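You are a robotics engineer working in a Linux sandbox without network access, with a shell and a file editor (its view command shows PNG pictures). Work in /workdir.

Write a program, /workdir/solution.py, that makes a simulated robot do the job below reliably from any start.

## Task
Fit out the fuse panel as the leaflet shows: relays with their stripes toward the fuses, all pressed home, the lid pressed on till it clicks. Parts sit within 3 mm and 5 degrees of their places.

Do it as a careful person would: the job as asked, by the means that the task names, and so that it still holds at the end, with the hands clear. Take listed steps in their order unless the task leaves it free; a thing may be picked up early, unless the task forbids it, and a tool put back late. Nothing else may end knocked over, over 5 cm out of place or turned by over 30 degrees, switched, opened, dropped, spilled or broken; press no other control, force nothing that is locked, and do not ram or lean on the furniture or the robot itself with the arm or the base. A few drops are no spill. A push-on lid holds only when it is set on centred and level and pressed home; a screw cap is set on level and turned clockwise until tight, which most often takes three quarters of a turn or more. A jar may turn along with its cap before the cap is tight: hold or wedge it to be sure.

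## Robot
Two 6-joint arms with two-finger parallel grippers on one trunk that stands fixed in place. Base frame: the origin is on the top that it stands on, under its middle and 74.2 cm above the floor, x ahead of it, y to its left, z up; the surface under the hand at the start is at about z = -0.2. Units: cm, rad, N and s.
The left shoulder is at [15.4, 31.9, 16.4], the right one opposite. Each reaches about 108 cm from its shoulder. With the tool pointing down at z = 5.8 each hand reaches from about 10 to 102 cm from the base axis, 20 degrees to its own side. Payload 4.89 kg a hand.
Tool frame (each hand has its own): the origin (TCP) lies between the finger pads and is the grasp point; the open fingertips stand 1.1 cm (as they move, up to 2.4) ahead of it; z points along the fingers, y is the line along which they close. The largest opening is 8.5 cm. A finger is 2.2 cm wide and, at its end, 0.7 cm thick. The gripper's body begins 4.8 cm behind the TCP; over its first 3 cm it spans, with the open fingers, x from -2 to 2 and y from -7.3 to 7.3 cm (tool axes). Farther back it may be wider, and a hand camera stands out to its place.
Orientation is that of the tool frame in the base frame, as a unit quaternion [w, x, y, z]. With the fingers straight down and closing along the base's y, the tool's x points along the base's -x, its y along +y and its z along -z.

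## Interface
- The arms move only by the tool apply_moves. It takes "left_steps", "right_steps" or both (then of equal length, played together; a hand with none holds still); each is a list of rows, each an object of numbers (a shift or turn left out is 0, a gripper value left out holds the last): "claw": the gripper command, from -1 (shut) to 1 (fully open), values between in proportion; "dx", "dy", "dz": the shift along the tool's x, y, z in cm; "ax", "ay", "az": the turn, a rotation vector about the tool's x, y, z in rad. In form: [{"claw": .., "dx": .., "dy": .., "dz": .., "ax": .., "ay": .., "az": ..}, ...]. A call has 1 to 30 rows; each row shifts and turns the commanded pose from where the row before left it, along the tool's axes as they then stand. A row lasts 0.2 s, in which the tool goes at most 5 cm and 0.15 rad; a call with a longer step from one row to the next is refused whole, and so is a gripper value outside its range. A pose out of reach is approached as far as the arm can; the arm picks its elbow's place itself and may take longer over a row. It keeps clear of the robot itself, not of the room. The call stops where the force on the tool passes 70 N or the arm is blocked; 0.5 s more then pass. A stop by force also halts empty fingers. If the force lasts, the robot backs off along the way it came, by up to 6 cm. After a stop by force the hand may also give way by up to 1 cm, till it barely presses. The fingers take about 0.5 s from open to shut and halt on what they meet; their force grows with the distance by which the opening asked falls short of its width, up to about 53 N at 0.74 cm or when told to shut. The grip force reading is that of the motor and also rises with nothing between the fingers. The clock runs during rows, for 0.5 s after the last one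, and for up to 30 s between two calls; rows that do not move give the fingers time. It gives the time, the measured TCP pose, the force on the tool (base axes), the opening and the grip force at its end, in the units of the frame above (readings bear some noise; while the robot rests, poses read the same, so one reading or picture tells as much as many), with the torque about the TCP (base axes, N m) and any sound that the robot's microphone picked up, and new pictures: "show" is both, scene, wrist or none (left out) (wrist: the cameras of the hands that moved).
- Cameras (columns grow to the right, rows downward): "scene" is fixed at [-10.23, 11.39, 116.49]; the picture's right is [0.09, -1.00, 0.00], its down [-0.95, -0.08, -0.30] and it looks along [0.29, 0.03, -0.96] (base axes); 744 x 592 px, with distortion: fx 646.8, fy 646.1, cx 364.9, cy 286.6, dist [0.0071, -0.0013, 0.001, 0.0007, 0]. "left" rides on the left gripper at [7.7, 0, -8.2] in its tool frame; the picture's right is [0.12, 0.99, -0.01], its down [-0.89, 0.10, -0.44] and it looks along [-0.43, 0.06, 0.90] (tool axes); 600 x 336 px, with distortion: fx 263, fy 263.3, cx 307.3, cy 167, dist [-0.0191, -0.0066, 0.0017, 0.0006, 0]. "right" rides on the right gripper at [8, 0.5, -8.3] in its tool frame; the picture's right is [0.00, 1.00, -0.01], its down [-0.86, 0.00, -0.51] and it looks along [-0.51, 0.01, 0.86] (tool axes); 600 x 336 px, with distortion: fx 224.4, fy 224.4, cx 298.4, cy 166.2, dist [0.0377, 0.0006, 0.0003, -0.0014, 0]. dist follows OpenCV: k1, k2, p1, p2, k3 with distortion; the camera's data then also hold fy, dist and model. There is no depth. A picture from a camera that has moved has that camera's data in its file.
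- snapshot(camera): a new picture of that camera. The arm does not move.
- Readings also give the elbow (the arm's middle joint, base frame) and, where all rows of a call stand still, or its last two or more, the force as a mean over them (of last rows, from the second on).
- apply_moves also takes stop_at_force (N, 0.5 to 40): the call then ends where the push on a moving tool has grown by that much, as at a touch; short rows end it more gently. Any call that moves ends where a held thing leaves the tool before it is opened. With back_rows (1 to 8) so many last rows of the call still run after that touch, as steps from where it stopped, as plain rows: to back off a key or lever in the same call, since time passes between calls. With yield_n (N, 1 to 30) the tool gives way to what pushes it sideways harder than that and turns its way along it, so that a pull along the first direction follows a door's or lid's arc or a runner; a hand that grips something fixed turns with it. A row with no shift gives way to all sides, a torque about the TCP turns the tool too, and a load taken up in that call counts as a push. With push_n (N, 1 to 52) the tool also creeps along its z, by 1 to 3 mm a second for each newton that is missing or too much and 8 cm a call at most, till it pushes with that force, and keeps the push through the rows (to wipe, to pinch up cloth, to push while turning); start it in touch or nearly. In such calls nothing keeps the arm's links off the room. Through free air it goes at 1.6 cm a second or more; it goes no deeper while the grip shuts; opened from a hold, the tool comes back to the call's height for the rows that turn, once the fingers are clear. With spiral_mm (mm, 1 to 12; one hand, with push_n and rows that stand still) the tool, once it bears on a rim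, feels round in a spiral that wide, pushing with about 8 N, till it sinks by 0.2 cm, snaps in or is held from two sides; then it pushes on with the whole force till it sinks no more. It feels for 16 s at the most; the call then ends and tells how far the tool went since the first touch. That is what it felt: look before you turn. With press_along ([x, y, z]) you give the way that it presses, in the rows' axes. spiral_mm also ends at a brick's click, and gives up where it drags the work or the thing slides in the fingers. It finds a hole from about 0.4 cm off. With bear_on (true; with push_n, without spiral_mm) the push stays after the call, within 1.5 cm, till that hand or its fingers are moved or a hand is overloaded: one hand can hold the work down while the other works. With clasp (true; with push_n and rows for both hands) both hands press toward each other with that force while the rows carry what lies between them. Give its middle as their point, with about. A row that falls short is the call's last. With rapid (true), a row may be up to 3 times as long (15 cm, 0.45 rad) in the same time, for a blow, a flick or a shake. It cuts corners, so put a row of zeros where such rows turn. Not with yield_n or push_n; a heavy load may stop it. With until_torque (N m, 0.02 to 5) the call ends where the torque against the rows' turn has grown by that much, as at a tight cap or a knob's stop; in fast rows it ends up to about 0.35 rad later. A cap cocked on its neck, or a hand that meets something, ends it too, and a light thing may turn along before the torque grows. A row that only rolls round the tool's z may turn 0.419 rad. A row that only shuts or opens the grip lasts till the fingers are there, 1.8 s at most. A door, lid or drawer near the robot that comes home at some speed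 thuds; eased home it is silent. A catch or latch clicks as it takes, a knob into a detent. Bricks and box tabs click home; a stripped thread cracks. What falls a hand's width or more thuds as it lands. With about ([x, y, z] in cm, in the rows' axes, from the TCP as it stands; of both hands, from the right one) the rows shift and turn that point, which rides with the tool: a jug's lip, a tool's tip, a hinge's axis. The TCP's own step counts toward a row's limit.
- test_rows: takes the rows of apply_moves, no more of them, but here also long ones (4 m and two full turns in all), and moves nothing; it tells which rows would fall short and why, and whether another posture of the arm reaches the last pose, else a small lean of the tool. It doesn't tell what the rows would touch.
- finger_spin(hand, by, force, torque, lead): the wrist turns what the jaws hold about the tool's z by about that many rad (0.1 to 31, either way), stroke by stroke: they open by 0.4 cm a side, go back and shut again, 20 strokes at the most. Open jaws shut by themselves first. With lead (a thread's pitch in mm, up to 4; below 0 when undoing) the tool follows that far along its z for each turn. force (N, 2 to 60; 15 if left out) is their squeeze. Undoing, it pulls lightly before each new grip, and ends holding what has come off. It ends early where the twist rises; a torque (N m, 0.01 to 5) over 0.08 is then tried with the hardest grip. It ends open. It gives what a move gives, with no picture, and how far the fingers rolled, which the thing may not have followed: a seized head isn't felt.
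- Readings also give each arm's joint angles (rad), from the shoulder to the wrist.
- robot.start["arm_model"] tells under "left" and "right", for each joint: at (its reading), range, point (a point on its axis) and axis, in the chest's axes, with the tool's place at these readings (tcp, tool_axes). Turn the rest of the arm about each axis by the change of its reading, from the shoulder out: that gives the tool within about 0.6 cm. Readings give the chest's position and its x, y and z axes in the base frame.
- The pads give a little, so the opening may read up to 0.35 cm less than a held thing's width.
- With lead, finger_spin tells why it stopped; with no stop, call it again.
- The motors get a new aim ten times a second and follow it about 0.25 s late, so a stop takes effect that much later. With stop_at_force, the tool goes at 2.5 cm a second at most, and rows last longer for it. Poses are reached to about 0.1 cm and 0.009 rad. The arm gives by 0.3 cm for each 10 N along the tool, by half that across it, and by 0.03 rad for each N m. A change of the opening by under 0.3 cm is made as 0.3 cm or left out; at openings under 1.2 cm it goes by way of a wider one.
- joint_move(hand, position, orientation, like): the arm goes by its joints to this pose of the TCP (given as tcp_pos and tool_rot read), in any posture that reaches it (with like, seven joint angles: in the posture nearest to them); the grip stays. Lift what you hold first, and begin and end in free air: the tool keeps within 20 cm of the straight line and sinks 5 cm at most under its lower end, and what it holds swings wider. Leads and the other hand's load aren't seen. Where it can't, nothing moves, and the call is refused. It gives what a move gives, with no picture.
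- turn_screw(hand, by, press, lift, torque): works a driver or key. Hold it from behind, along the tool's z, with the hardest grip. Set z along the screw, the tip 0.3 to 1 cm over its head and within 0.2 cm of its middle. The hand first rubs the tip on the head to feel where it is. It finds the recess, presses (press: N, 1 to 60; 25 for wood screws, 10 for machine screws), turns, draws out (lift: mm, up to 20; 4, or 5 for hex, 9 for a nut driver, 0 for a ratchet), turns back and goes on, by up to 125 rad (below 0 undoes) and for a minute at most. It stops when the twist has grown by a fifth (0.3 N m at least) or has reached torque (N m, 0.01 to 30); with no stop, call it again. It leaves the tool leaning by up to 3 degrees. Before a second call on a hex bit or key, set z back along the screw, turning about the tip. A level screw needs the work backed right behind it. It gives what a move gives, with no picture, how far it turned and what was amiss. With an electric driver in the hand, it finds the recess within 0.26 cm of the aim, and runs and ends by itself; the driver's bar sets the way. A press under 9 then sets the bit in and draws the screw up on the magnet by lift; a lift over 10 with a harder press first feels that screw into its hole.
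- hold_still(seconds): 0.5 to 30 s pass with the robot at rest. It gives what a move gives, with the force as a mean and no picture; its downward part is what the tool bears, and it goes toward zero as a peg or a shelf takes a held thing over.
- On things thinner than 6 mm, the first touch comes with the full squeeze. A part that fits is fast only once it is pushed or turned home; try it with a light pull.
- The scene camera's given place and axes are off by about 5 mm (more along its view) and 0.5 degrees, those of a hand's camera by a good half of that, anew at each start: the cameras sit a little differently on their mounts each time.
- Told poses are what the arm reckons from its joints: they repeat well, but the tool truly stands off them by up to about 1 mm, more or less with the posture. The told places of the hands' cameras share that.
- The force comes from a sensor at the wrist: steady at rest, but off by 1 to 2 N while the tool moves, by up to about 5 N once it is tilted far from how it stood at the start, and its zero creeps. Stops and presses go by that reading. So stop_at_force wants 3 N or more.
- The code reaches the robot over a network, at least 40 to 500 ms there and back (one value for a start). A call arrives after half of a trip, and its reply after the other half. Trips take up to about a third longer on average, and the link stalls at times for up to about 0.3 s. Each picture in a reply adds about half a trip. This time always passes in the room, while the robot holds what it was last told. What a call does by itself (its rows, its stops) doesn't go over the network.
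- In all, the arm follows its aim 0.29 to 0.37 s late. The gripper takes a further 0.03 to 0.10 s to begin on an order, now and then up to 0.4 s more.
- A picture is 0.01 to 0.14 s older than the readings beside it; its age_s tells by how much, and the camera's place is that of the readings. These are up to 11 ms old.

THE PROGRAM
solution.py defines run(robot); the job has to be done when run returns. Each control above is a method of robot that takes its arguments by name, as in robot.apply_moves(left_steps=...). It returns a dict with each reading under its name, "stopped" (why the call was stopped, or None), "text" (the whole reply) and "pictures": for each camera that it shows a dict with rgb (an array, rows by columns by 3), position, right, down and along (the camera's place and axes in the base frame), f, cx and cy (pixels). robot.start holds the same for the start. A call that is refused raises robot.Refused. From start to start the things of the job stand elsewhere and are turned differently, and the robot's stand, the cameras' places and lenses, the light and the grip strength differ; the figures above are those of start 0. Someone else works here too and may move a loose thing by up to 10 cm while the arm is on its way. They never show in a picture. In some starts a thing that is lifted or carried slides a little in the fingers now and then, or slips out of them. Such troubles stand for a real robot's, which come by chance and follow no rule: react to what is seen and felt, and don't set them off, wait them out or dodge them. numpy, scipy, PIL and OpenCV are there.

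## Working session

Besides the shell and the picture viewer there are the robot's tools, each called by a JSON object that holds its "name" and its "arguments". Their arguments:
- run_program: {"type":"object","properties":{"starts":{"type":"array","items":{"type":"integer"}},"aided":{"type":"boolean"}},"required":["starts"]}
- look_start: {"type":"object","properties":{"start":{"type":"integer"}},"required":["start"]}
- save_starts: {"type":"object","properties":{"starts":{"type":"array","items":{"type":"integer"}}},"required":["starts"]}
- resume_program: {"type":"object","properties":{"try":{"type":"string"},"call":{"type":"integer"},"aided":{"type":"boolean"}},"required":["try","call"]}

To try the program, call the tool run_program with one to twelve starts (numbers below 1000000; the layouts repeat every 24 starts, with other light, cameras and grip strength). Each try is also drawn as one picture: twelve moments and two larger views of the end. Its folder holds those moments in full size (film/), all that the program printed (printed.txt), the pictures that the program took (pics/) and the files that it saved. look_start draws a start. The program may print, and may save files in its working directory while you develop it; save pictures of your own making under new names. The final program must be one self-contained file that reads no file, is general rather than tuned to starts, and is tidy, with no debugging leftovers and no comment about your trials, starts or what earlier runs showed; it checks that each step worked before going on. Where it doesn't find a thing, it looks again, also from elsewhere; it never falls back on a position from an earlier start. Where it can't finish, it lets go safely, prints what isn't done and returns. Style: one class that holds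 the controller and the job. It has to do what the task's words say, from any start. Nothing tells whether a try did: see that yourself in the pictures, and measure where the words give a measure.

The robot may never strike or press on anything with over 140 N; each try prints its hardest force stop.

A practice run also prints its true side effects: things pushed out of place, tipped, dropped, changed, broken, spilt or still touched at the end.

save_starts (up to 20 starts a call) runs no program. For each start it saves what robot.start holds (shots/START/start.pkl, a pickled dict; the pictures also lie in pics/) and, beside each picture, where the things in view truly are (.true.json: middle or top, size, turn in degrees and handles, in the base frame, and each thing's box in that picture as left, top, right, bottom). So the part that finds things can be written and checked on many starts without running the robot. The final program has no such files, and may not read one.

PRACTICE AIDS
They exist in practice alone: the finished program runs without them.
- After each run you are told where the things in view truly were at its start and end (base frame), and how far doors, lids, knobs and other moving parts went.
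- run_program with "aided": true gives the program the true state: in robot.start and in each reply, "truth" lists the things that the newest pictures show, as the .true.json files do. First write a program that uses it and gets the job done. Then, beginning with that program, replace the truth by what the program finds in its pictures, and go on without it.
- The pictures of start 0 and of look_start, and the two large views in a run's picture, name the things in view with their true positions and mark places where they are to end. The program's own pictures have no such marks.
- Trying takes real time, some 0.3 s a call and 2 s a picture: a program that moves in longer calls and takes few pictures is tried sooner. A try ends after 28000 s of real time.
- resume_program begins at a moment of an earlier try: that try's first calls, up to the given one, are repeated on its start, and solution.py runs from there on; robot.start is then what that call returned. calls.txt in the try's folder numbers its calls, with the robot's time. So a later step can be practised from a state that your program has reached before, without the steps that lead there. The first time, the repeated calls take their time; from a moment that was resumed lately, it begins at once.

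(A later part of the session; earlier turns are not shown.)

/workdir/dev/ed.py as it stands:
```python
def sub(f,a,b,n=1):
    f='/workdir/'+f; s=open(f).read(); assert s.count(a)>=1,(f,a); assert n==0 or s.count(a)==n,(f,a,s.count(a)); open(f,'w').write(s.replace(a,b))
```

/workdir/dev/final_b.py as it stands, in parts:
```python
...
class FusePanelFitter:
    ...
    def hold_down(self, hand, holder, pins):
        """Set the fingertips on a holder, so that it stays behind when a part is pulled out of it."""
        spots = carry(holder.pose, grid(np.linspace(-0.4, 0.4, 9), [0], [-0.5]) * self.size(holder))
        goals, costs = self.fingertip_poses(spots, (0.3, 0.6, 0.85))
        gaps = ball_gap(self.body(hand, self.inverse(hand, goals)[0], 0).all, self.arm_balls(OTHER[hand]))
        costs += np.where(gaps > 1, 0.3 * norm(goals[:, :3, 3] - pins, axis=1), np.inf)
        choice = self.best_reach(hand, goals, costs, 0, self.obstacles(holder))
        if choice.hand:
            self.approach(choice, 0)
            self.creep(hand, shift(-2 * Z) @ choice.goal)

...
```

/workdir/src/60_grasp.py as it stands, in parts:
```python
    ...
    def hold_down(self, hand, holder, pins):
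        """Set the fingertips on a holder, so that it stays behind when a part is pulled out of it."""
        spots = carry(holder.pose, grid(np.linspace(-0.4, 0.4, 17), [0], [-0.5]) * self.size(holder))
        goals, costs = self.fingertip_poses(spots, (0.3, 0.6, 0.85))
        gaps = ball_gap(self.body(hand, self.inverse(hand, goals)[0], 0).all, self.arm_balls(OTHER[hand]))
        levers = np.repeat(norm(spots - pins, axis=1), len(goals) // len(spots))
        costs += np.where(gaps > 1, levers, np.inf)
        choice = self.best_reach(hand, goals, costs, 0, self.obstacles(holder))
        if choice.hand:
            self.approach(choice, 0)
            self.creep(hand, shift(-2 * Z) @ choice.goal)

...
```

```bash
cd /workdir && sed -n 1,142p src/60_grasp.py && sed -n 203,300p src/60_grasp.py && cat src/80_job.py
```

```text
    # ------------------------------------------------------------------ picking up and setting down

    def best_reach(self, hand, goals, costs, opening, boxes, best=None):
        """Improve on the best choice so far with the cheapest of these tool poses that the hand can go straight in to."""
        best = best or Item(cost=np.inf, hand=None)
        joints, reached = self.inverse(hand, goals[:, None] @ shift(np.outer((-STANDOFF, 0), Z)))
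        reached = reached.all(1) & (np.abs(joints[:, 0] - joints[:, 1]).max(1) < 0.7)
        costs = np.where(reached, costs + 0.15 * self.effort(self.joints(hand), joints[:, 0]), np.inf)
        balls = self.hand_balls(opening, fine=True)
        wanted = np.clip(0.75 - 0.1 * balls[:, 2], 0.5, 1.5)
        for batch in np.array_split(np.argsort(costs), len(costs) // 60 + 1):
            batch = batch[costs[batch] < best.cost]
            if not len(batch):
                break
            arm_room = self.clearance(hand, joints[batch], opening, hand_too=False).min(1)
            batch, arm_room = batch[arm_room > -1], arm_room[arm_room > -1]
            if len(batch):
                near = [piece for piece in boxes if box_distance(goals[batch, :3, 3], [piece]).min() < 4 + 2 * piece[1].max()]
                points = carry(goals[batch, None] @ shift(np.outer((-3, 0), Z)), balls[:, :3])
                room = np.minimum(box_distance(points, near), points[..., 2] - self.table + 9 * (balls[:, 2] > -2))
                room = ((room - balls[:, 3]) / wanted).min((1, 2))
                totals = np.where(room > 0, costs[batch] + 3 * ramp(room, 1, 0) ** 2 + np.interp(arm_room, (-1, 0, 1.5), (12, 1, 0)), np.inf)
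                if totals.min() < best.cost:
                    best = Item(cost=totals.min(), hand=hand, goal=goals[batch[totals.argmin()]], opening=opening)
        return best

    def approach(self, choice, opening=None):
        self.travel(choice.hand, choice.goal @ shift(-STANDOFF * Z), opening, choice.goal)

    def span(self, thing, axis):
        """A thing's width along one of its axes, and the point that ends midway between the jaws."""
        size = self.size(thing) + abs(axis[2]) * BELOW_BODY[thing.kind][2] * self.scale * Z
        return np.abs(axis) @ size, size * Z / 2

    @staticmethod
    def by_head(grip):
        """Whether a part can be plugged in as it is held: from above, with the fingers between the rows."""
        return (grip[..., 2, 2] > 0.95) & (np.abs(grip[..., 1, 1]) > 0.9)

    def pad_contact(self, thing, holds, width):
        """For tool poses in a thing's frame: the area that both pads bear on, and how much they leave free below its head."""
        pads = carry(holds, grid((-width / 2, width / 2), np.linspace(-1, 1, 11), self.tip(width) - np.arange(0.1, 3.2, 0.2))[:, (1, 0, 2)])
        size = self.size(thing)
        depth = size / 2 - np.abs(pads - size * Z / 2) + 9 * (np.abs(holds[..., None, :3, 1]) > 0.8)
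        areas = [0.04 * pad.sum(-1) for pad in np.split(ramp(depth.min(-1), -0.1, 0.1), 2, -1)]
        return np.minimum(*areas), np.where(depth[..., :2].min(-1) > -0.3, pads[..., 2], 9).min(-1) - 0.1

    def grasps(self, thing, axis):
        """Tool poses that close on a thing along one of its axes, and how poor each is."""
        (width, centre), size = self.span(thing, axis), self.size(thing)
        bottom = self.middle(thing)[2] - np.abs(thing.pose[2, :3]) @ size / 2
        floor = (bottom if bottom > self.table + 0.4 else self.table) + 0.15
        turns = grid(np.arange(32) * np.pi / 16, (0, -0.1, 0.1, -0.25, 0.25), (0, -0.25, 0.25))
        holds = frame(centre, np.roll(axis, 1), axis) @ spin(Y, turns[:, 0]) @ spin(Z, turns[:, 2]) @ spin(X, turns[:, 1])
        downward = -(thing.pose @ holds)[:, 2, 2]
        costs = 2.5 * (1 - downward) + np.abs(turns) @ (0, 5, 10)
        places = grid(np.arange(-1.5, 1.6, 0.25), [0], np.arange(-0.3, 1, 0.3) - self.tip(width))
        holds, costs = (holds[downward > 0.45, None] @ shift(places)).reshape(-1, 4, 4), np.repeat(costs[downward > 0.45], len(places))
        goals = thing.pose @ holds
        tips = carry(goals, grid((-1.1, 1.1), (-width / 2 - 1, width / 2 + 1), [self.tip(width)]))
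        raised = np.maximum(floor - tips[..., 2].min(1), 0) / -goals[:, 2, 2]
        distinct = (raised < 0.3) | (np.resize(places[:, 2], len(holds)) == places[0, 2])
        holds, costs = (holds @ shift(-np.outer(raised, Z)))[distinct], costs[distinct]
        area, free = self.pad_contact(thing, holds, width)
        ready = self.by_head(holds) | (thing.kind == "lid")
        passable = (axis[2] == 0) & (holds[:, 2, 2] < 0.22) & (free > 0.48 * size[2])
        aside, ahead = carry(inv(holds), [centre])[:, 0, ::2].T
        costs += np.where(ready, np.abs(aside) + np.abs(self.tip(width) - ahead - 0.6) + 20 * (1 - holds[:, 2, 2]) * (thing.kind != "lid"),
                          np.where(passable, 3 * np.maximum(holds[:, 2, 2], 0), 6 + 2 * axis[2]))
        usable = area > 0.4
        goals = thing.pose @ holds[usable, None] @ spin(Z, (0, np.pi))
        return goals.reshape(-1, 4, 4), np.repeat(costs[usable] + 1 / area[usable], 2)

    def plan_grasp(self, thing):
        best, boxes = None, self.obstacles(thing)
        for axis in [Y] if thing.kind == "lid" else [X, Y, Z]:
            goals, costs = self.grasps(thing, axis)
            costs += 0.5 * thing.failures * self.random.uniform(size=len(costs))
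            costs += 6 * sum(norm((goals - end) * (0, 0, 9, 1), axis=(1, 2)) < 3 for end in self.dead_ends)
            for (play, extra), hand in product(((1.8, 0), (1.1, 0.5), (0.6, 1.5)), HANDS):
                best = self.best_reach(hand, goals, costs + extra, self.span(thing, axis)[0] + play, boxes, best)
        return best

    def centred(self, thing, grip, width):
        """A grip as the jaws make it: they centre a thing, and turn it parallel to the pads unless they stay wider than it is."""
        axis = np.eye(3)[np.abs(grip[1, :3]).argmax()]
        lean = np.cross(grip[:3, :3] @ axis * np.sign(grip[1, :3] @ axis), Y)
        span, centre = self.span(thing, axis)
        pivot = carry(grip, [centre])[0]
        return shift(pivot * (1, 0, 1)) @ turn(lean * ramp(width - span, 0.3, 0.1)) @ shift(-pivot) @ grip

    def close_on(self, hand, thing, pose):
        """Shut the jaws on a thing at this pose, and see that they stop at its width."""
        grip, before = inv(self.tool(hand)) @ pose, self.opening(hand)
        axis, width = np.eye(3)[np.abs(grip[1, :3]).argmax()], self.jaws(hand, 0)
        if not self.size(thing) @ axis - 0.45 < width < self.span(thing, axis)[0] + 0.3 + 2 * norm(np.cross(grip[1, :3], axis)):
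            self.jaws(hand, before)
            raise RuntimeError(f"the jaws did not close on the {thing.kind}")
        self.held[hand] = Item(**{**vars(thing), "grip": self.centred(thing, grip, width), "width": width})

    def release(self, hand, play):
        thing, self.held[hand] = self.held[hand], None
        thing.pose = self.tool(hand) @ thing.grip
        self.jaws(hand, thing.width + play)
        return thing

    def pick_up(self, thing, choice):
        """Take hold of a thing as planned and lift it; tells the hand."""
        hand = choice.hand
        if hand is None:
            raise RuntimeError(f"the {thing.kind} is out of reach")
        self.approach(choice, choice.opening)
        view = self.look(hand)
        self.appraise(view, [])
        spots = carry(thing.pose, grid((-0.25, 0.25), (-0.25, 0.25), (0.25, 0.75)) * self.size(thing))
        if np.sum(self.in_sight(view, spots, view.depth) & (self.chart([view], spots) < 0.3)) > 3:
            raise RuntimeError(f"the {thing.kind} is no longer where it was")
        short = self.creep(hand, choice.goal)
        if short > 0.5:
            self.dead_ends.append(choice.goal)
            raise RuntimeError("the hand was held up on the way down")
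        if short:
            self.line(hand, self.aim[hand] @ shift(-0.2 * Z))
        self.close_on(hand, thing, thing.pose)
        self.parts = [part for part in self.parts if part is not thing]
        self.large.pop(thing.kind, None)
        pins = self.boxes_of(thing)[1][0][:3, 3]
        for holder in self.large.values():
            if holder.kind != "lid" and thing.pose[2, 2] < -0.7 and box_distance(pins, self.boxes_of(holder)) < 0.3:
                self.hold_down(OTHER[hand], holder, pins)
        self.back_out(hand)
        self.back_out(OTHER[hand])
        return hand

    def fingertip_poses(self, spots, leans):
        """Tool poses that set the shut fingertips, or if they lean far their lower corner, on these spots, and a cost for each."""
        heading, lean, roll = grid(np.arange(16) * np.pi / 8, leans, (0, np.pi)).T
        from_spot = shift(np.outer(1.1 * (lean > 0.4), X) - self.tip(0) * Z)
        poses = shift(spots)[:, None] @ spin(Z, heading) @ spin(Y, np.pi + lean) @ from_spot @ spin(Z, roll)
        return poses.reshape(-1, 4, 4), np.tile(3 * lean, len(spots))

            swept = [(shift(-share * stroke) @ pose, half) for pose, half in boxes for share in (0, 0.33, 0.67, 1)]
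            pushes = self.fingertip_poses(middle - behind * way + np.outer((-0.2, 0.1), Z), (0, 0.3, 0.8, 1))
            drags = self.fingertip_poses(above + np.outer((0.25, 0.6), ahead * way), (0, 0.5, 0.9, 1.1))
            for drag, hand in product((False, True), HANDS):
                goals, costs = drags if drag else pushes
                joints, reached = self.inverse(hand, shift(np.outer((0.3, 1), stroke)) @ goals[:, None])
                room = np.where(reached, self.clearance(hand, joints, 0, hand_too=False), -np.inf).min(1)
                costs = costs + np.interp(room, (-2, -1, 0), (30, 6, 0)) + (4 if drag else eighth % 2) - 2 * gains.max()
                costs += 8 * in_vain.count(drag) + len(in_vain) * self.random.uniform()
                best = self.best_reach(hand, goals, costs, 0, swept + self.boxes_of(part) * (not drag), best)
                if not hasattr(best, "stroke"):
                    best.stroke, best.drag = stroke, drag
        return best

    def shove_clear(self, part):
        choice = self.plan_shove(part)
        hand = choice.hand
        if hand is None:
            raise RuntimeError(f"the {part.kind} is out of the fingers' reach")
        self.shoves.append((self.middle(part), choice.drag))
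        self.approach(choice, 0)
        if self.creep(hand, choice.goal):
            self.line(hand, shift(0.2 * Z) @ self.aim[hand])
        if choice.drag:
            for stroke in (0 * Z, choice.stroke):
                self.line(hand, shift(stroke) @ self.aim[hand], 0.4, pressing=True, push_n=6, press_along=(-choice.goal[2, :3]).tolist())
                self.aim[hand] = self.tool(hand)
        else:
            self.creep(hand, shift(choice.stroke) @ self.aim[hand])
        self.way_out[hand] = self.aim[hand] @ shift(-STANDOFF * Z)
        self.back_out(hand)
        part.pose = shift(0.7 * choice.stroke) @ part.pose


    # ------------------------------------------------------------------ pressing home

    def hover(self, hand, homes):
        """Bring what a hand holds over the handiest of the poses in which it may end; tells which."""
        thing = self.held[hand]
        choice = self.best_reach(hand, homes @ inv(thing.grip), np.zeros(len(homes)), thing.width, [self.leaflet_box(0.3)])
        if choice.hand is None:
            raise RuntimeError(f"the {hand} hand cannot bring the {thing.kind} to its place")
        self.travel(hand, shift(STANDOFF * Z) @ choice.goal, onward=choice.goal)
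        return choice.goal @ thing.grip

    def feel_in(self, hand, home, engagement):
        """Lower what a hand holds, feel for the way in and push; tells whether it went in."""
        goal, clicks = home @ inv(self.held[hand].grip), self.clicks
        if self.creep(hand, shift((engagement + 0.3) * Z) @ goal) > 0.6:
            return False
        caught = self.play(hand, [STILL] * 3, push_n=12, spiral_mm=4, press_along=(-self.tool(hand)[2, :3]).tolist())
        self.aim[hand] = self.tool(hand)

        def deep():
            return (self.tool(hand) - goal)[2, 3] < 0.58 * engagement
        if self.clicks == clicks and (caught or deep()):
            self.push(hand, 36, goal[2, 3])
        if self.clicks == clicks:
            if not (deep() and self.is_held_in(hand)):
                return False
            self.push(hand, 58, goal[2, 3] + 0.2)
        return True

    def press_on(self, hand, home, engagement):
        """Press on the head of what is not quite home; tells whether it is home then. Parted fingers cushion the snap."""
        goals = home @ spin(Z, (-np.pi / 2, np.pi / 2)) @ shift(-self.tip(PARTED) * Z)
        choice = None
        for side in HANDS:
            choice = self.best_reach(side, goals, np.full(2, 3.0 * (side != hand)), PARTED, [self.leaflet_box(0.3)], choice)
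        if choice.hand is None:
            return False
        hand, goal, clicks = choice.hand, choice.goal, self.clicks
        self.approach(choice, PARTED)
        if 0 < self.creep(hand, shift(-0.6 * Z) @ goal) < engagement + 0.8 and self.clicks == clicks:
            self.push(hand, 62, goal[2, 3] - 0.5)
        proud = (self.tool(hand) - goal)[2, 3]
        self.line(hand, shift(Z) @ self.aim[hand], 0.5, pressing=True)
        self.back_out(hand)
        return self.clicks > clicks or abs(proud) < 0.12

    def plug_in(self, hand, seat):
        part, clicks = self.held[hand], self.clicks
        homes = self.seat_pose(seat, hand) @ spin(Z, [0] if part.kind == "relay" else [0, np.pi])
        engagement = BELOW_BODY[part.kind][2] * self.scale
        for attempt in range(2):
            self.hover(hand, homes)
            slid, turned = map(norm, step_between(part.grip, self.measure_grip(hand, [self.look(hand)])))
            if attempt or slid > 0.3 or turned > 0.13:
                side_view = self.look_at((self.tool(hand) @ part.grip)[:3, 3], (-0.8, INWARD[hand], 0.6), 17, [OTHER[hand]])
                part.grip = self.measure_grip(hand, [side_view, self.look(hand)])
            if not self.by_head(part.grip):
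                raise RuntimeError(f"the {part.kind} does not sit right in the fingers")
            home = self.hover(hand, homes)
            if self.feel_in(hand, home, engagement):
                break
            self.back_out(hand)
        else:
            raise RuntimeError(f"the {part.kind} does not go into its socket")
        self.release(hand, 0.9)
        self.lost_at = home[:3, 3]
        self.back_out(hand)
        if self.clicks == clicks and not self.press_on(hand, home, engagement):
            raise RuntimeError(f"the {part.kind} did not go home")
        part.pose, self.seated[seat] = home, part

    # ------------------------------------------------------------------ the job

    def fit_seat(self, seat):
        """Find the part for a seat, get it by its head and plug it in."""
        for _ in range(4):
            part = self.locate(seat)
            choice = self.plan_grasp(part)
            part.failures += 1
            if choice.hand is None or (choice.cost > 6 and part.failures % 3 == 0):
                self.shove_clear(part)
                continue
            hand = self.pick_up(part, choice)
            if self.by_head(self.held[hand].grip):
                return self.plug_in(hand, seat)
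            if self.passable(self.held[hand]):
                return self.plug_in(self.hand_over(hand), seat)
            self.set_down(hand)
        raise RuntimeError("there is no good hold on the part")

    def check_seats(self):
        """Look at the fitted parts side by side. Two that turn out to be mixed up are taken out again."""
        view, seats = self.look_at(self.panel[:3, 3], Z, 26, down=self.panel[:3, 1], loyalty=20), list(self.seated)
        self.appraise(view, [])
        seen = [self.colour_at([view], self.seat_pose(seat)[:3, 3]) for seat in seats]
        for colour in seen:
            colour.light = colour.tone[0] - self.wood[view.hand][0]
        gaps = np.array([[self.colour_gap(colour, self.plan[seat]) ** 2 for seat in seats] for colour in seen])
        gains = np.add.outer(gaps.diagonal(), gaps.diagonal()) - gaps - gaps.T
        if gains.max() > 0.7:
            pair = [self.seated.pop(seats[i]) for i in divmod(gains.argmax(), len(seats))]
            pair[0].colour, pair[1].colour = pair[1].colour, pair[0].colour
            self.parts += pair
            for part in pair:
                self.set_down(self.pick_up(part, self.plan_grasp(part)))

    def fit_lid(self):
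        lid = self.locate_lid()
        hand, clicks = self.pick_up(lid, self.plan_grasp(lid)), self.clicks
        engagement = (PANEL_HEIGHT - LEDGE_HEIGHT) * self.scale
        height = (BELOW_BODY["lid"][2] + BODY["lid"][2]) * self.scale - engagement
        home = self.hover(hand, self.panel_for[hand] @ frame(height * Z, -Z, Y) @ spin(Z, (0, np.pi)))
        if not self.feel_in(hand, home, engagement):
            raise RuntimeError("the lid does not go on")
        self.large["lid"] = self.release(hand, 1.5)
        self.back_out(hand)
        if self.clicks == clicks and not self.press_on(hand, home, engagement):
            raise RuntimeError("the lid did not click")
        self.lid_on = True

    def recover(self, afresh):
        """After a setback: get the hands into free air and empty, and to start afresh, the arms to rest."""
        for hand in HANDS:
            self.back_out(hand)
        for hand in HANDS * afresh:
            self.make_room(hand, self.arm_balls(OTHER[hand]), 15)
        for hand in HANDS:
            if self.held[hand]:
                self.set_down(hand)

    def let_go(self, hand):
        """The last resort: lower what a hand holds straight down until it rests, and leave it there."""
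        with suppress(RuntimeError, self.robot.Refused):
            self.creep(hand, shift((self.table - self.aim[hand][2, 3]) * Z) @ self.aim[hand])
            self.release(hand, 1.5)
            self.back_out(hand)

    def insist(self, tries, step, *arguments):
        """Try a step until it works; tells whether it did."""
        for attempt in range(tries):
            try:
                self.recover(afresh=attempt > 1)
                step(*arguments)
                return True
            except (RuntimeError, ValueError, self.robot.Refused) as setback:
                print(f"{step.__name__}{list(arguments)}: {setback}")
                self.aim = {hand: self.tool(hand) for hand in HANDS}
                self.setbacks += 1
        return False

    def get_bearings(self):
        """Find the panel and the leaflet, calibrate both cameras on them, and look over the bench."""
        for hand in HANDS:
            self.line(hand, shift(max(38 - self.aim[hand][2, 3], 0) * Z * (self.panel is None)) @ self.aim[hand])
        wide = self.find_landmarks()
        for hand in (wide.hand, OTHER[wide.hand]):
            self.study_panel(hand)
            wide.pose = wide.told @ self.lens[wide.hand]
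            self.leaflet = self.find_leaflet(wide) or self.leaflet
            self.study_leaflet(hand)
        self.survey()

    def stand_clear(self):
        over_panel = np.insert(self.panel[:3, 3] + np.outer((0, 12), Z), 3, 15, 1)
        if not all([self.make_room(hand, over_panel, 5) for hand in HANDS]):
            raise RuntimeError("an arm finds no way to stand aside")

    def work(self):
        """The leaflet's steps in their order: the relays, the middle row, the front row, the lid."""
        if self.insist(4, self.get_bearings):
            for row, _ in product(range(3), range(3)):
                empty = [seat for seat in SEATS if seat[0] <= row and seat not in self.seated]
                if sum(self.insist(4, self.fit_seat, seat) for seat in empty if self.setbacks < 40):
                    self.insist(2, self.check_seats)
            if len(self.seated) == len(SEATS):
                self.insist(6, self.fit_lid)
            self.insist(3, self.stand_clear)
        for hand in HANDS:
            if self.held[hand]:
                self.let_go(hand)
        missing = [f"the {self.seat_kind(seat)} in row {seat[0] + 1}, place {seat[1] + 1}" for seat in SEATS if seat not in self.seated]
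        missing += ["the lid"] * (not self.lid_on)
        print("Not done: " + "; ".join(missing) if missing else "The panel is fitted out and its lid is on.")


def run(robot):
    FusePanelFitter(robot).work()
```

```bash
cd /workdir && cat src/20_motion.py && cat dev/build.sh dev/_res.py dev/ed.py && wc solution.py
```

```text
    # ------------------------------------------------------------------ what is in the way

    def size(self, thing):
        return np.multiply(BODY[thing.kind], self.scale)

    def middle(self, thing):
        return carry(thing.pose, [self.size(thing) * Z / 2])[0]

    def boxes_of(self, thing):
        body = self.size(thing)
        boxes = [box(thing.pose, body * Z / 2, body)]
        if thing.kind in BELOW_BODY:
            below = np.multiply(BELOW_BODY[thing.kind], self.scale)
            boxes.append(box(thing.pose, (body + below / 2) * Z, below))
        return boxes

    def panel_boxes(self):
        """The socket block, its base, the screwed ears and the connectors at the back."""
        shapes = [((0, 0, -2), (20, 13.4, 4)), ((0, -0.1, -2.7), (21, 14.6, 2.6)), ((0, 0, -3.7), (25.8, 2.4, 0.6))]
        shapes += [((u, 7.9, -2.75), (3.7, 1.6, 1.9)) for u in (-5.7, 0, 5.7)]
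        return [box(self.panel, *np.multiply(shape, self.scale)) for shape in shapes]

    def bench(self):
        return box(self.panel, (0, 6, -PANEL_HEIGHT * self.scale - 1), (126, 80, 2))

    def inland(self, points):
        """How far points lie inside a safe margin along the bench's edges."""
        pose, half = self.bench()
        return -box_distance(points, [(pose, half - (5, 5, -99))])

    def leaflet_box(self, margin):
        width, height = self.leaflet.size
        return box(self.leaflet.pose, (0, height / 2, -10), np.add((width, height, 20), 2 * margin))

    def fixtures(self, skip=None):
        """Boxes round everything but the loose parts."""
        plates = [box(shift(self.shoulder(hand) * (1, 1, 0)), -Z, (20, 20, 2)) for hand in HANDS]
        boxes = [plate for plate in plates if skip is None or box_distance(self.middle(skip) - 0.3 * Z, [plate]) > 0]
        for thing in (*self.large.values(), *self.seated.values()):
            boxes += self.boxes_of(thing) * (thing is not skip)
        if self.panel is not None:
            boxes += self.panel_boxes()
        if self.leaflet is not None:
            boxes.append(self.leaflet_box(0.3))
        return boxes

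    def obstacles(self, skip=None):
        return self.fixtures(skip) + [piece for part in self.parts if part is not skip for piece in self.boxes_of(part)]

    def clearance(self, hand, joints, opening=None, hand_too=True):
        """Room to spare between an arm and everything but the other arm's moving links."""
        arm = self.body(hand, joints, opening)
        links = np.concatenate([arm.forearm, arm.knuckle, arm.wrist], -2)
        end = np.concatenate([arm.wrist, arm.hand], -2)
        boxes = self.obstacles()
        if self.panel is not None:
            boxes.append(box(self.panel, (0, 100, 0), (400, 118, 400)))  # the wall behind the bench

        def from_room(balls, floor):
            return (np.minimum(box_distance(balls[..., :3], boxes), balls[..., 2] - floor) - balls[..., 3]).min(-1)

        gaps = [from_room(links, self.table + 3) - 2,
                ball_gap(arm.all, self.posts(hand)) - 1,
                ball_gap(np.concatenate([arm.knuckle, end], -2), arm.root) - 1.5,
                ball_gap(end, arm.forearm) - 0.5, ball_gap(arm.hand, arm.knuckle) - 0.5]
        if hand_too:
            gaps.append(from_room(arm.hand, self.table + self.headroom) - 1)
            if self.held[hand] is not None:
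                load = carry_balls(arm.tool, self.load_balls(self.held[hand]))
                over_bench = self.inland(arm.tool[..., :3, 3]) + 2
                gaps += [from_room(load, self.table + 3) - 0.5, ball_gap(load, arm.root), ball_gap(load, self.mast()), over_bench]
        return np.min(gaps, 0)

    def load_balls(self, thing):
        if thing.kind == "lid":
            balls = grid(np.linspace(-8.5, 8.5, 6), np.linspace(-5.3, 5.3, 4), [4.4], [2.7])
        else:
            balls = np.array([(0, 0, 1.8, 2.1)])
        return carry_balls(thing.grip, balls * self.scale)

    def arm_balls(self, hand):
        arm = self.body(hand, self.joints(hand))
        if self.held[hand] is None:
            return arm.all
        return np.vstack([arm.all, carry_balls(arm.tool, self.load_balls(self.held[hand]))])

    # ------------------------------------------------------------------ moving

    def play(self, hand, rows, **options):
        """Send rows to an arm; tells why it stopped, if it did."""
        for first in range(0, len(rows), 30):
            self.reply = self.robot.apply_moves(**{hand + "_steps": rows[first:first + 30]}, **options)
            self.clicks += any(sound in str(self.reply.get("heard")) for sound in ("snap", "click"))
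            if self.reply["stopped"]:
                self.aim = {side: self.tool(side) for side in HANDS}
                break
        for side, thing in self.held.items():
            if thing and self.opening(side) < 0.15:
                self.held[side], self.lost_at = None, self.tool(side)[:3, 3]
                raise RuntimeError(f"the {thing.kind} slipped out of the fingers")
        return self.reply["stopped"]

    @staticmethod
    def rows_through(poses):
        return [dict(zip(ROW_KEYS, np.concatenate(step_between(a, b)).tolist())) for a, b in zip(poses, poses[1:])]

    def follow(self, hand, poses, opening=None, pressing=False, **options):
        """Move through poses that lie a row apart. Unless it is meant to press, the hand has to arrive."""
        rows = self.rows_through([self.aim[hand], *poses]) + [STILL]
        if opening is not None:
            rows[0]["claw"] = 2 * opening / WIDEST - 1
        self.aim[hand] = poses[-1]
        stopped = self.play(hand, rows, **options)
        if not pressing:
            off, twist = map(norm, step_between(self.tool(hand), poses[-1]))
            if off > 0.2 or twist > 0.02:
                self.aim[hand] = self.tool(hand)
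            if stopped or off > 2.5 or twist > 0.15:
                raise RuntimeError(f"the {hand} hand did not arrive: {stopped or 'it fell short'}")
        return stopped

    def line(self, hand, goal, stride=3.0, **options):
        offset, twist = step_between(self.aim[hand], goal)
        share = np.linspace(0, 1, int(max(norm(offset) / stride, norm(twist) / 0.12)) + 2)[1:, None]
        return self.follow(hand, list(self.aim[hand] @ shift(share * offset) @ turn(share * twist)), **options)

    def settle(self, hand, goal):
        """Make up for what the hand stands off its goal."""
        for _ in range(2):
            offset, twist = step_between(self.tool(hand), goal)
            if norm(offset) < 0.06 and norm(twist) < 0.009:
                break
            self.aim[hand] = self.tool(hand)
            self.line(hand, goal)

    def jaws(self, hand, opening):
        self.play(hand, [{"claw": 2 * opening / WIDEST - 1}])
        return self.opening(hand)

    def route(self, hand, goal, opening):
        """Joint angles of the corners of a clear way to the goal, or None."""
        start = self.inverse(hand, self.aim[hand])[0]
        other = self.arm_balls(OTHER[hand])
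        sweep = np.array([60, 60, 50, 28, 25, 11])

        def spare(joints):
            return np.minimum(self.clearance(hand, joints, opening), ball_gap(self.body(hand, joints, opening).all, other) - 2)

        if ball_gap(self.body(hand, goal, opening).all, other) < 0.8:
            return None
        ends = np.array([start, goal])
        owed = np.minimum(spare(ends), 0) - 0.2

        def free(a, b):
            way = np.linspace(a, b, int(np.abs(b - a) @ sweep / 2) + 2)
            allowed = np.minimum((owed + 0.05 * np.abs(way[:, None] - ends) @ sweep).min(1), 0)
            return all(np.all(spare(way[::stride]) >= allowed[::stride]) for stride in (6, 1))

        if free(start, goal):
            return [start, goal]
        vias = start + self.random.uniform(0, 1, (1200, 1)) * (goal - start)
        vias += self.random.normal(size=vias.shape) * np.geomspace(0.05, 1, len(vias))[:, None] / JOINT_COST
        vias = vias[np.all((vias > JOINT_LOW) & (vias < JOINT_HIGH), 1)]
        vias = vias[self.inverse(hand, self.forward(hand, vias)[0])[1] & (spare(vias) > 0.3)]
        vias = vias[np.argsort(self.effort(start, vias) + self.effort(goal, vias))]
        firsts, lasts = [], []
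        for via in np.vstack([vias[:40], vias[40::5]]):
            leaves, arrives = free(start, via), free(via, goal)
            if leaves and arrives:
                return [start, via, goal]
            pairs = [(via, last) for last in lasts[-3:] if leaves] + [(first, via) for first in firsts[-3:] if arrives]
            for pair in pairs:
                if free(*pair):
                    return [start, *pair, goal]
            firsts += [via] * leaves
            lasts += [via] * arrives
        return None

    @staticmethod
    def effort(a, b):
        return norm((b - a) * JOINT_COST, axis=-1)

    def drive(self, hand, corners, opening=None):
        """Play a way in joint space as rows."""
        way = np.vstack([np.linspace(a, b, int(np.abs(b - a).sum() / 0.015) + 2) for a, b in zip(corners, corners[1:])])
        poses = self.forward(hand, way)[0]
        stride = 4.0 if self.held[hand] is None else 2.8
        kept, last = [], 0
        for i in range(1, len(way)):
            offset, twist = step_between(poses[last], poses[i])
            if norm(offset) > stride - 0.5 or norm(twist) > 0.13 or np.abs(way[i] - way[last]).max() > 0.17 or i == len(way) - 1:
                kept.append(poses[i])
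                last = i
        self.follow(hand, kept, opening)

    def make_room(self, hand, space, gap):
        """Swing an arm to the nearest resting posture that leaves the given balls clear; tells whether it could."""
        now = self.joints(hand)
        rests = np.array([(pan, lift, elbow, lift + elbow, np.pi / 2, now[5]) for pan in np.arange(-1.6, 2.5, 0.1)
                          for lift, elbow in ((-0.3, 2.1), (-0.5, 2.0), (-0.35, 1.45))])
        gaps = ball_gap(self.body(hand, rests).all, self.arm_balls(OTHER[hand]))
        rests = rests[(self.clearance(hand, rests) > 0) & (gaps > min(3, gaps.max() - 0.3))]
        cost = self.effort(now, rests) + 2 * np.maximum(gap - ball_gap(self.body(hand, rests).all, space), 0)
        for rest in rests[np.argsort(cost)[:4]]:
            corners = self.route(hand, rest, self.opening(hand))
            if corners:
                self.drive(hand, corners)
                return True
        return False

    def try_travel(self, hand, goal, opening, space):
        """Take an arm to these joint angles; the other arm gives way, also out of the further space named."""
        other = OTHER[hand]
        widest = max(opening or 0, self.opening(hand))
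        needed = np.vstack([self.body(hand, goal, widest).all, *space])
        busy = other in self.way_out
        corners = self.route(hand, goal, widest) if busy or ball_gap(needed, self.arm_balls(other)) > 2.5 else None
        for gap in (5, 15):
            if corners is None and not busy:
                swept = self.body(hand, np.linspace(self.joints(hand), goal, 6), widest).all.reshape(-1, 4)
                if self.make_room(other, np.vstack([needed, swept - (0, 0, 0, 2)]), gap):
                    corners = self.route(hand, goal, widest)
        if corners is not None:
            self.drive(hand, corners, opening)
        return corners is not None

    def travel(self, hand, pose, opening=None, onward=None):
        """Take a hand to a pose through free air, and clear the space for the pose that it is to go on to."""
        offset, twist = map(norm, step_between(self.aim[hand], pose))
        if offset < 1 and twist < 0.1 and (opening is None or abs(opening - self.opening(hand)) < 0.3):
            return self.settle(hand, pose)
        space = () if onward is None else self.body(hand, self.inverse(hand, onward)[0], opening).all
        for _ in range(2):
            if self.try_travel(hand, self.inverse(hand, pose)[0], opening, space):
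                return self.settle(hand, pose)
            self.make_room(hand, self.arm_balls(OTHER[hand]), 15)
        raise RuntimeError(f"the {hand} arm finds no clear way")

    def creep(self, hand, goal):
        """Go straight in among things until something is touched; tells how much of the way is left."""
        self.way_out.setdefault(hand, self.aim[hand])
        touched = self.line(hand, goal, 0.5, pressing=True, stop_at_force=6)
        left = norm((goal - self.tool(hand))[:3, 3])
        return left if touched or left > 0.4 else 0.0

    def push(self, hand, force, lowest):
        """Push straight down in small steps until a click, a force or a height is reached, then ease off."""
        start, clicks = self.tool(hand), self.clicks
        for _ in range(12):
            load, strayed = np.array(self.reply[hand + "_force"]), (self.tool(hand) - start)[:3, 3]
            if self.clicks > clicks or load[2] > force - 3 or self.tool(hand)[2, 3] < lowest:
                break
            step = np.append((load / 100 - strayed)[:2], -min(0.45, (force - load[2]) / STIFFNESS))
            if self.line(hand, shift(step) @ self.aim[hand], 0.25, pressing=True):
                break
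        self.line(hand, self.tool(hand), 1, pressing=True)

    def is_held_in(self, hand):
        """Whether what a hand grips resists a light nudge to either side."""
        rest, loads = self.aim[hand], []
        for nudge in (0.25, -0.25, 0):
            self.line(hand, rest @ shift(nudge * Y), pressing=True)
            loads.append(self.reply[hand + "_force"] @ rest[:3, 1])
        return loads[1] - loads[0] > 6

    def back_out(self, hand):
        """Leave by the way that the hand crept in; slowly while the other one holds something down."""
        if hand in self.way_out:
            self.line(hand, self.way_out.pop(hand), 0.3 if OTHER[hand] in self.way_out else 1.5)
#!/bin/bash
# usage: build.sh [hook]
cd /workdir; cat src/*.py > dev/sol.py
if [ -n "$1" ]; then cat dev/sol.py dev/$1.py > solution.py; else cp dev/sol.py solution.py; fi
python3 -m py_compile solution.py


def run(robot):
    import pickle, time, copy, traceback, builtins
    J = FusePanelFitter(robot); rec = []; t0 = time.time(); stack = []; log = open('log.txt', 'w'); out = open('rec2.pkl', 'wb')
    np.set_printoptions(precision=2, suppress=True, linewidth=200)
    KEYS = 'panel scale table lens panel_for leaflet white wood held large parts seated plan aim headroom hunches dead_ends'.split()
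    pickle.dump(dict(robot.start), out)
    def say(*a): log.write('%4d %4d ' % (J.reply['time'], time.time() - t0) + ' ' * len(stack) + ' '.join(map(str, a)) + '\n'); log.flush()
    def state(): return dict({k: vars(J)[k] for k in KEYS}, mounts={h: [J.mount(h)] for h in HANDS}, reply={k: v for k, v in J.reply.items() if k not in ('pictures', 'truth', 'text')})
    class R:
        start = robot.start; Refused = robot.Refused; n = 0; calls = 0
        @staticmethod
        def snapshot(camera):
            o = robot.snapshot(camera=camera); p = o['pictures'][camera]; R.calls += 1
            pickle.dump(dict(n=R.n, call=R.calls, tag=tuple(stack), hand=camera, picture=dict(p, rgb=cv2.imencode('.png', p['rgb'])[1]), truth=o.get('truth'), state=state()), out); out.flush()
            p['n'] = R.n; R.n += 1
            return o
        @staticmethod
        def apply_moves(**k):
            o = robot.apply_moves(**k); R.calls += 1; h = 'left' if 'left_steps' in k else 'right'
            F = max(norm(o[s + '_force']) for s in HANDS)
            if o['stopped'] or o.get('heard') or 'push_n' in k or F > 12:
                say('*call', R.calls, h, {a: b for a, b in k.items() if 'steps' not in a and a != 'press_along'}, (o["stopped"] or "").split("): ")[-1][:60], o.get("heard"), o[h + '_tcp_pos'], 'F', o[h + '_force'], 'w', o[h + '_gripper_width'], [v for a, v in o.items() if 'went' in a])
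            return o
    J.robot = R
    globals()["print"] = lambda *a: say(*a) if str(a[0]) == "nudge" else builtins.print(*a)
    def short(a):
        if isinstance(a, list) and a and hasattr(a[0], 'picture'): return 'pics%s' % [v.picture['n'] for v in a]
        if isinstance(a, list): return '[%s]' % ', '.join(map(short, a[:3])) + ('+%d' % (len(a) - 3) if len(a) > 3 else '')
        if isinstance(a, tuple) and isinstance(a[0], list): return short(a[0]) + ' ?%d' % len(a[1]) * bool(a[1])
        if hasattr(a, 'kind'):
            c = getattr(a, 'colour', None)
            return '%s%s q%.2f %s' % (a.kind, J.middle(a).round(1), a.quality, '' if c is None else 'h%d' % np.degrees(c.hue) if c.saturation > .25 else 'L%.2f' % c.light)
        if hasattr(a, 'goal'): return '%s c%.1f o%.1f' % (a.hand, a.cost, a.opening)
        if hasattr(a, 'hold'): return 'c%.1f %s' % (a.cost, a.pose[:3, 3].round(0))
        if isinstance(a, np.ndarray): return str(a[..., :3, 3].reshape(-1, 3)[0] if a.ndim > 1 else a)
        return '.' if isinstance(a, Item) else '%.2f' % a if isinstance(a, float) else str(a)
    def wrap(name):
        f = getattr(J, name)
        def g(*a, **k):
            head = name + ' ' + ' '.join(map(short, a)); before = {h: t.grip.copy() for h, t in J.held.items() if t}
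            if name in OUTER: say(head, 'call', R.calls, 'pic', R.n)
            stack.append(name)
            try: r = f(*a, **k)
            except Exception as e:
                if not getattr(e, 'told', 0): say('!!', name, e, 'call', R.calls, 'pic', R.n); e.told = 1; pickle.dump(dict(fail=str(e), call=R.calls, tag=tuple(stack), state=state()), out)
                raise
            finally: stack.pop()
            if name == 'measure_grip': d, w = step_between(before[a[0]], r); say(head, d, w)
            elif name not in OUTER: say(head, '->', short(r))
            return r
        g.__name__ = name; setattr(J, name, g)
    OUTER = 'get_bearings survey fit_seat fit_lid pick_up set_down shove_clear hand_over plug_in stand_clear check_seats'.split()
    for name in OUTER + 'note_parts find_lid plan_grasp plan_meeting measure_grip feel_in press_on calibrate is_held_in hold_down'.split():
        if hasattr(J, name): wrap(name)
    try:
        J.insist(4, J.get_bearings)
        part = max(J.parts, key=lambda p: J.middle(p)[2]); place = J.middle(part)
        seen, _ = J.note_parts(J.look_round(place, X, 19, 2), place, 8)
        part = min(seen, key=lambda p: norm(J.middle(p) - place))
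        hand = J.pick_up(part, J.plan_grasp(part))
        print('lifted', J.middle(part), J.reply[hand + '_force'], J.opening(hand)); J.look(hand)
    except Exception: say(traceback.format_exc()); print(traceback.format_exc()[-600:])
    say('END'); print('sim %d real %d pics %d' % (J.reply['time'], time.time() - t0, R.n))
def sub(f,a,b,n=1):
    f='/workdir/'+f; s=open(f).read(); assert s.count(a)>=1,(f,a); assert n==0 or s.count(a)==n,(f,a,s.count(a)); open(f,'w').write(s.replace(a,b))
 1752 11892 99269 solution.py
```

```bash
cd /workdir && python3 - <<'E'
import sys; sys.path.insert(0,'dev')
from ed import sub
sub('src/60_grasp.py', "np.linspace(-0.4, 0.4, 17), [0], [-0.5]", "np.linspace(-0.4, 0.4, 9), [0], [-0.5]")
sub('src/60_grasp.py', """        levers = np.repeat(norm(spots - pins, axis=1), len(goals) // len(spots))
        costs += np.where(gaps > 1, levers, np.inf)
""", """        costs += np.where(gaps > 1, 0.3 * norm(goals[:, :3, 3] - pins, axis=1), np.inf)
""")
E
dev/build.sh && diff dev/final_b.py solution.py; md5sum solution.py; ls
```

```text
549a550
>         """Leave by the way that the hand crept in; slowly while the other one holds something down."""
551c552
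<             self.line(hand, self.way_out.pop(hand), 1.5)
---
>             self.line(hand, self.way_out.pop(hand), 0.3 if OTHER[hand] in self.way_out else 1.5)
daa9b745505ff91edb4f6eeac62487db  solution.py
__pycache__
dev
old
pics
runs
shots
solution.py
src
start0
tmp
```

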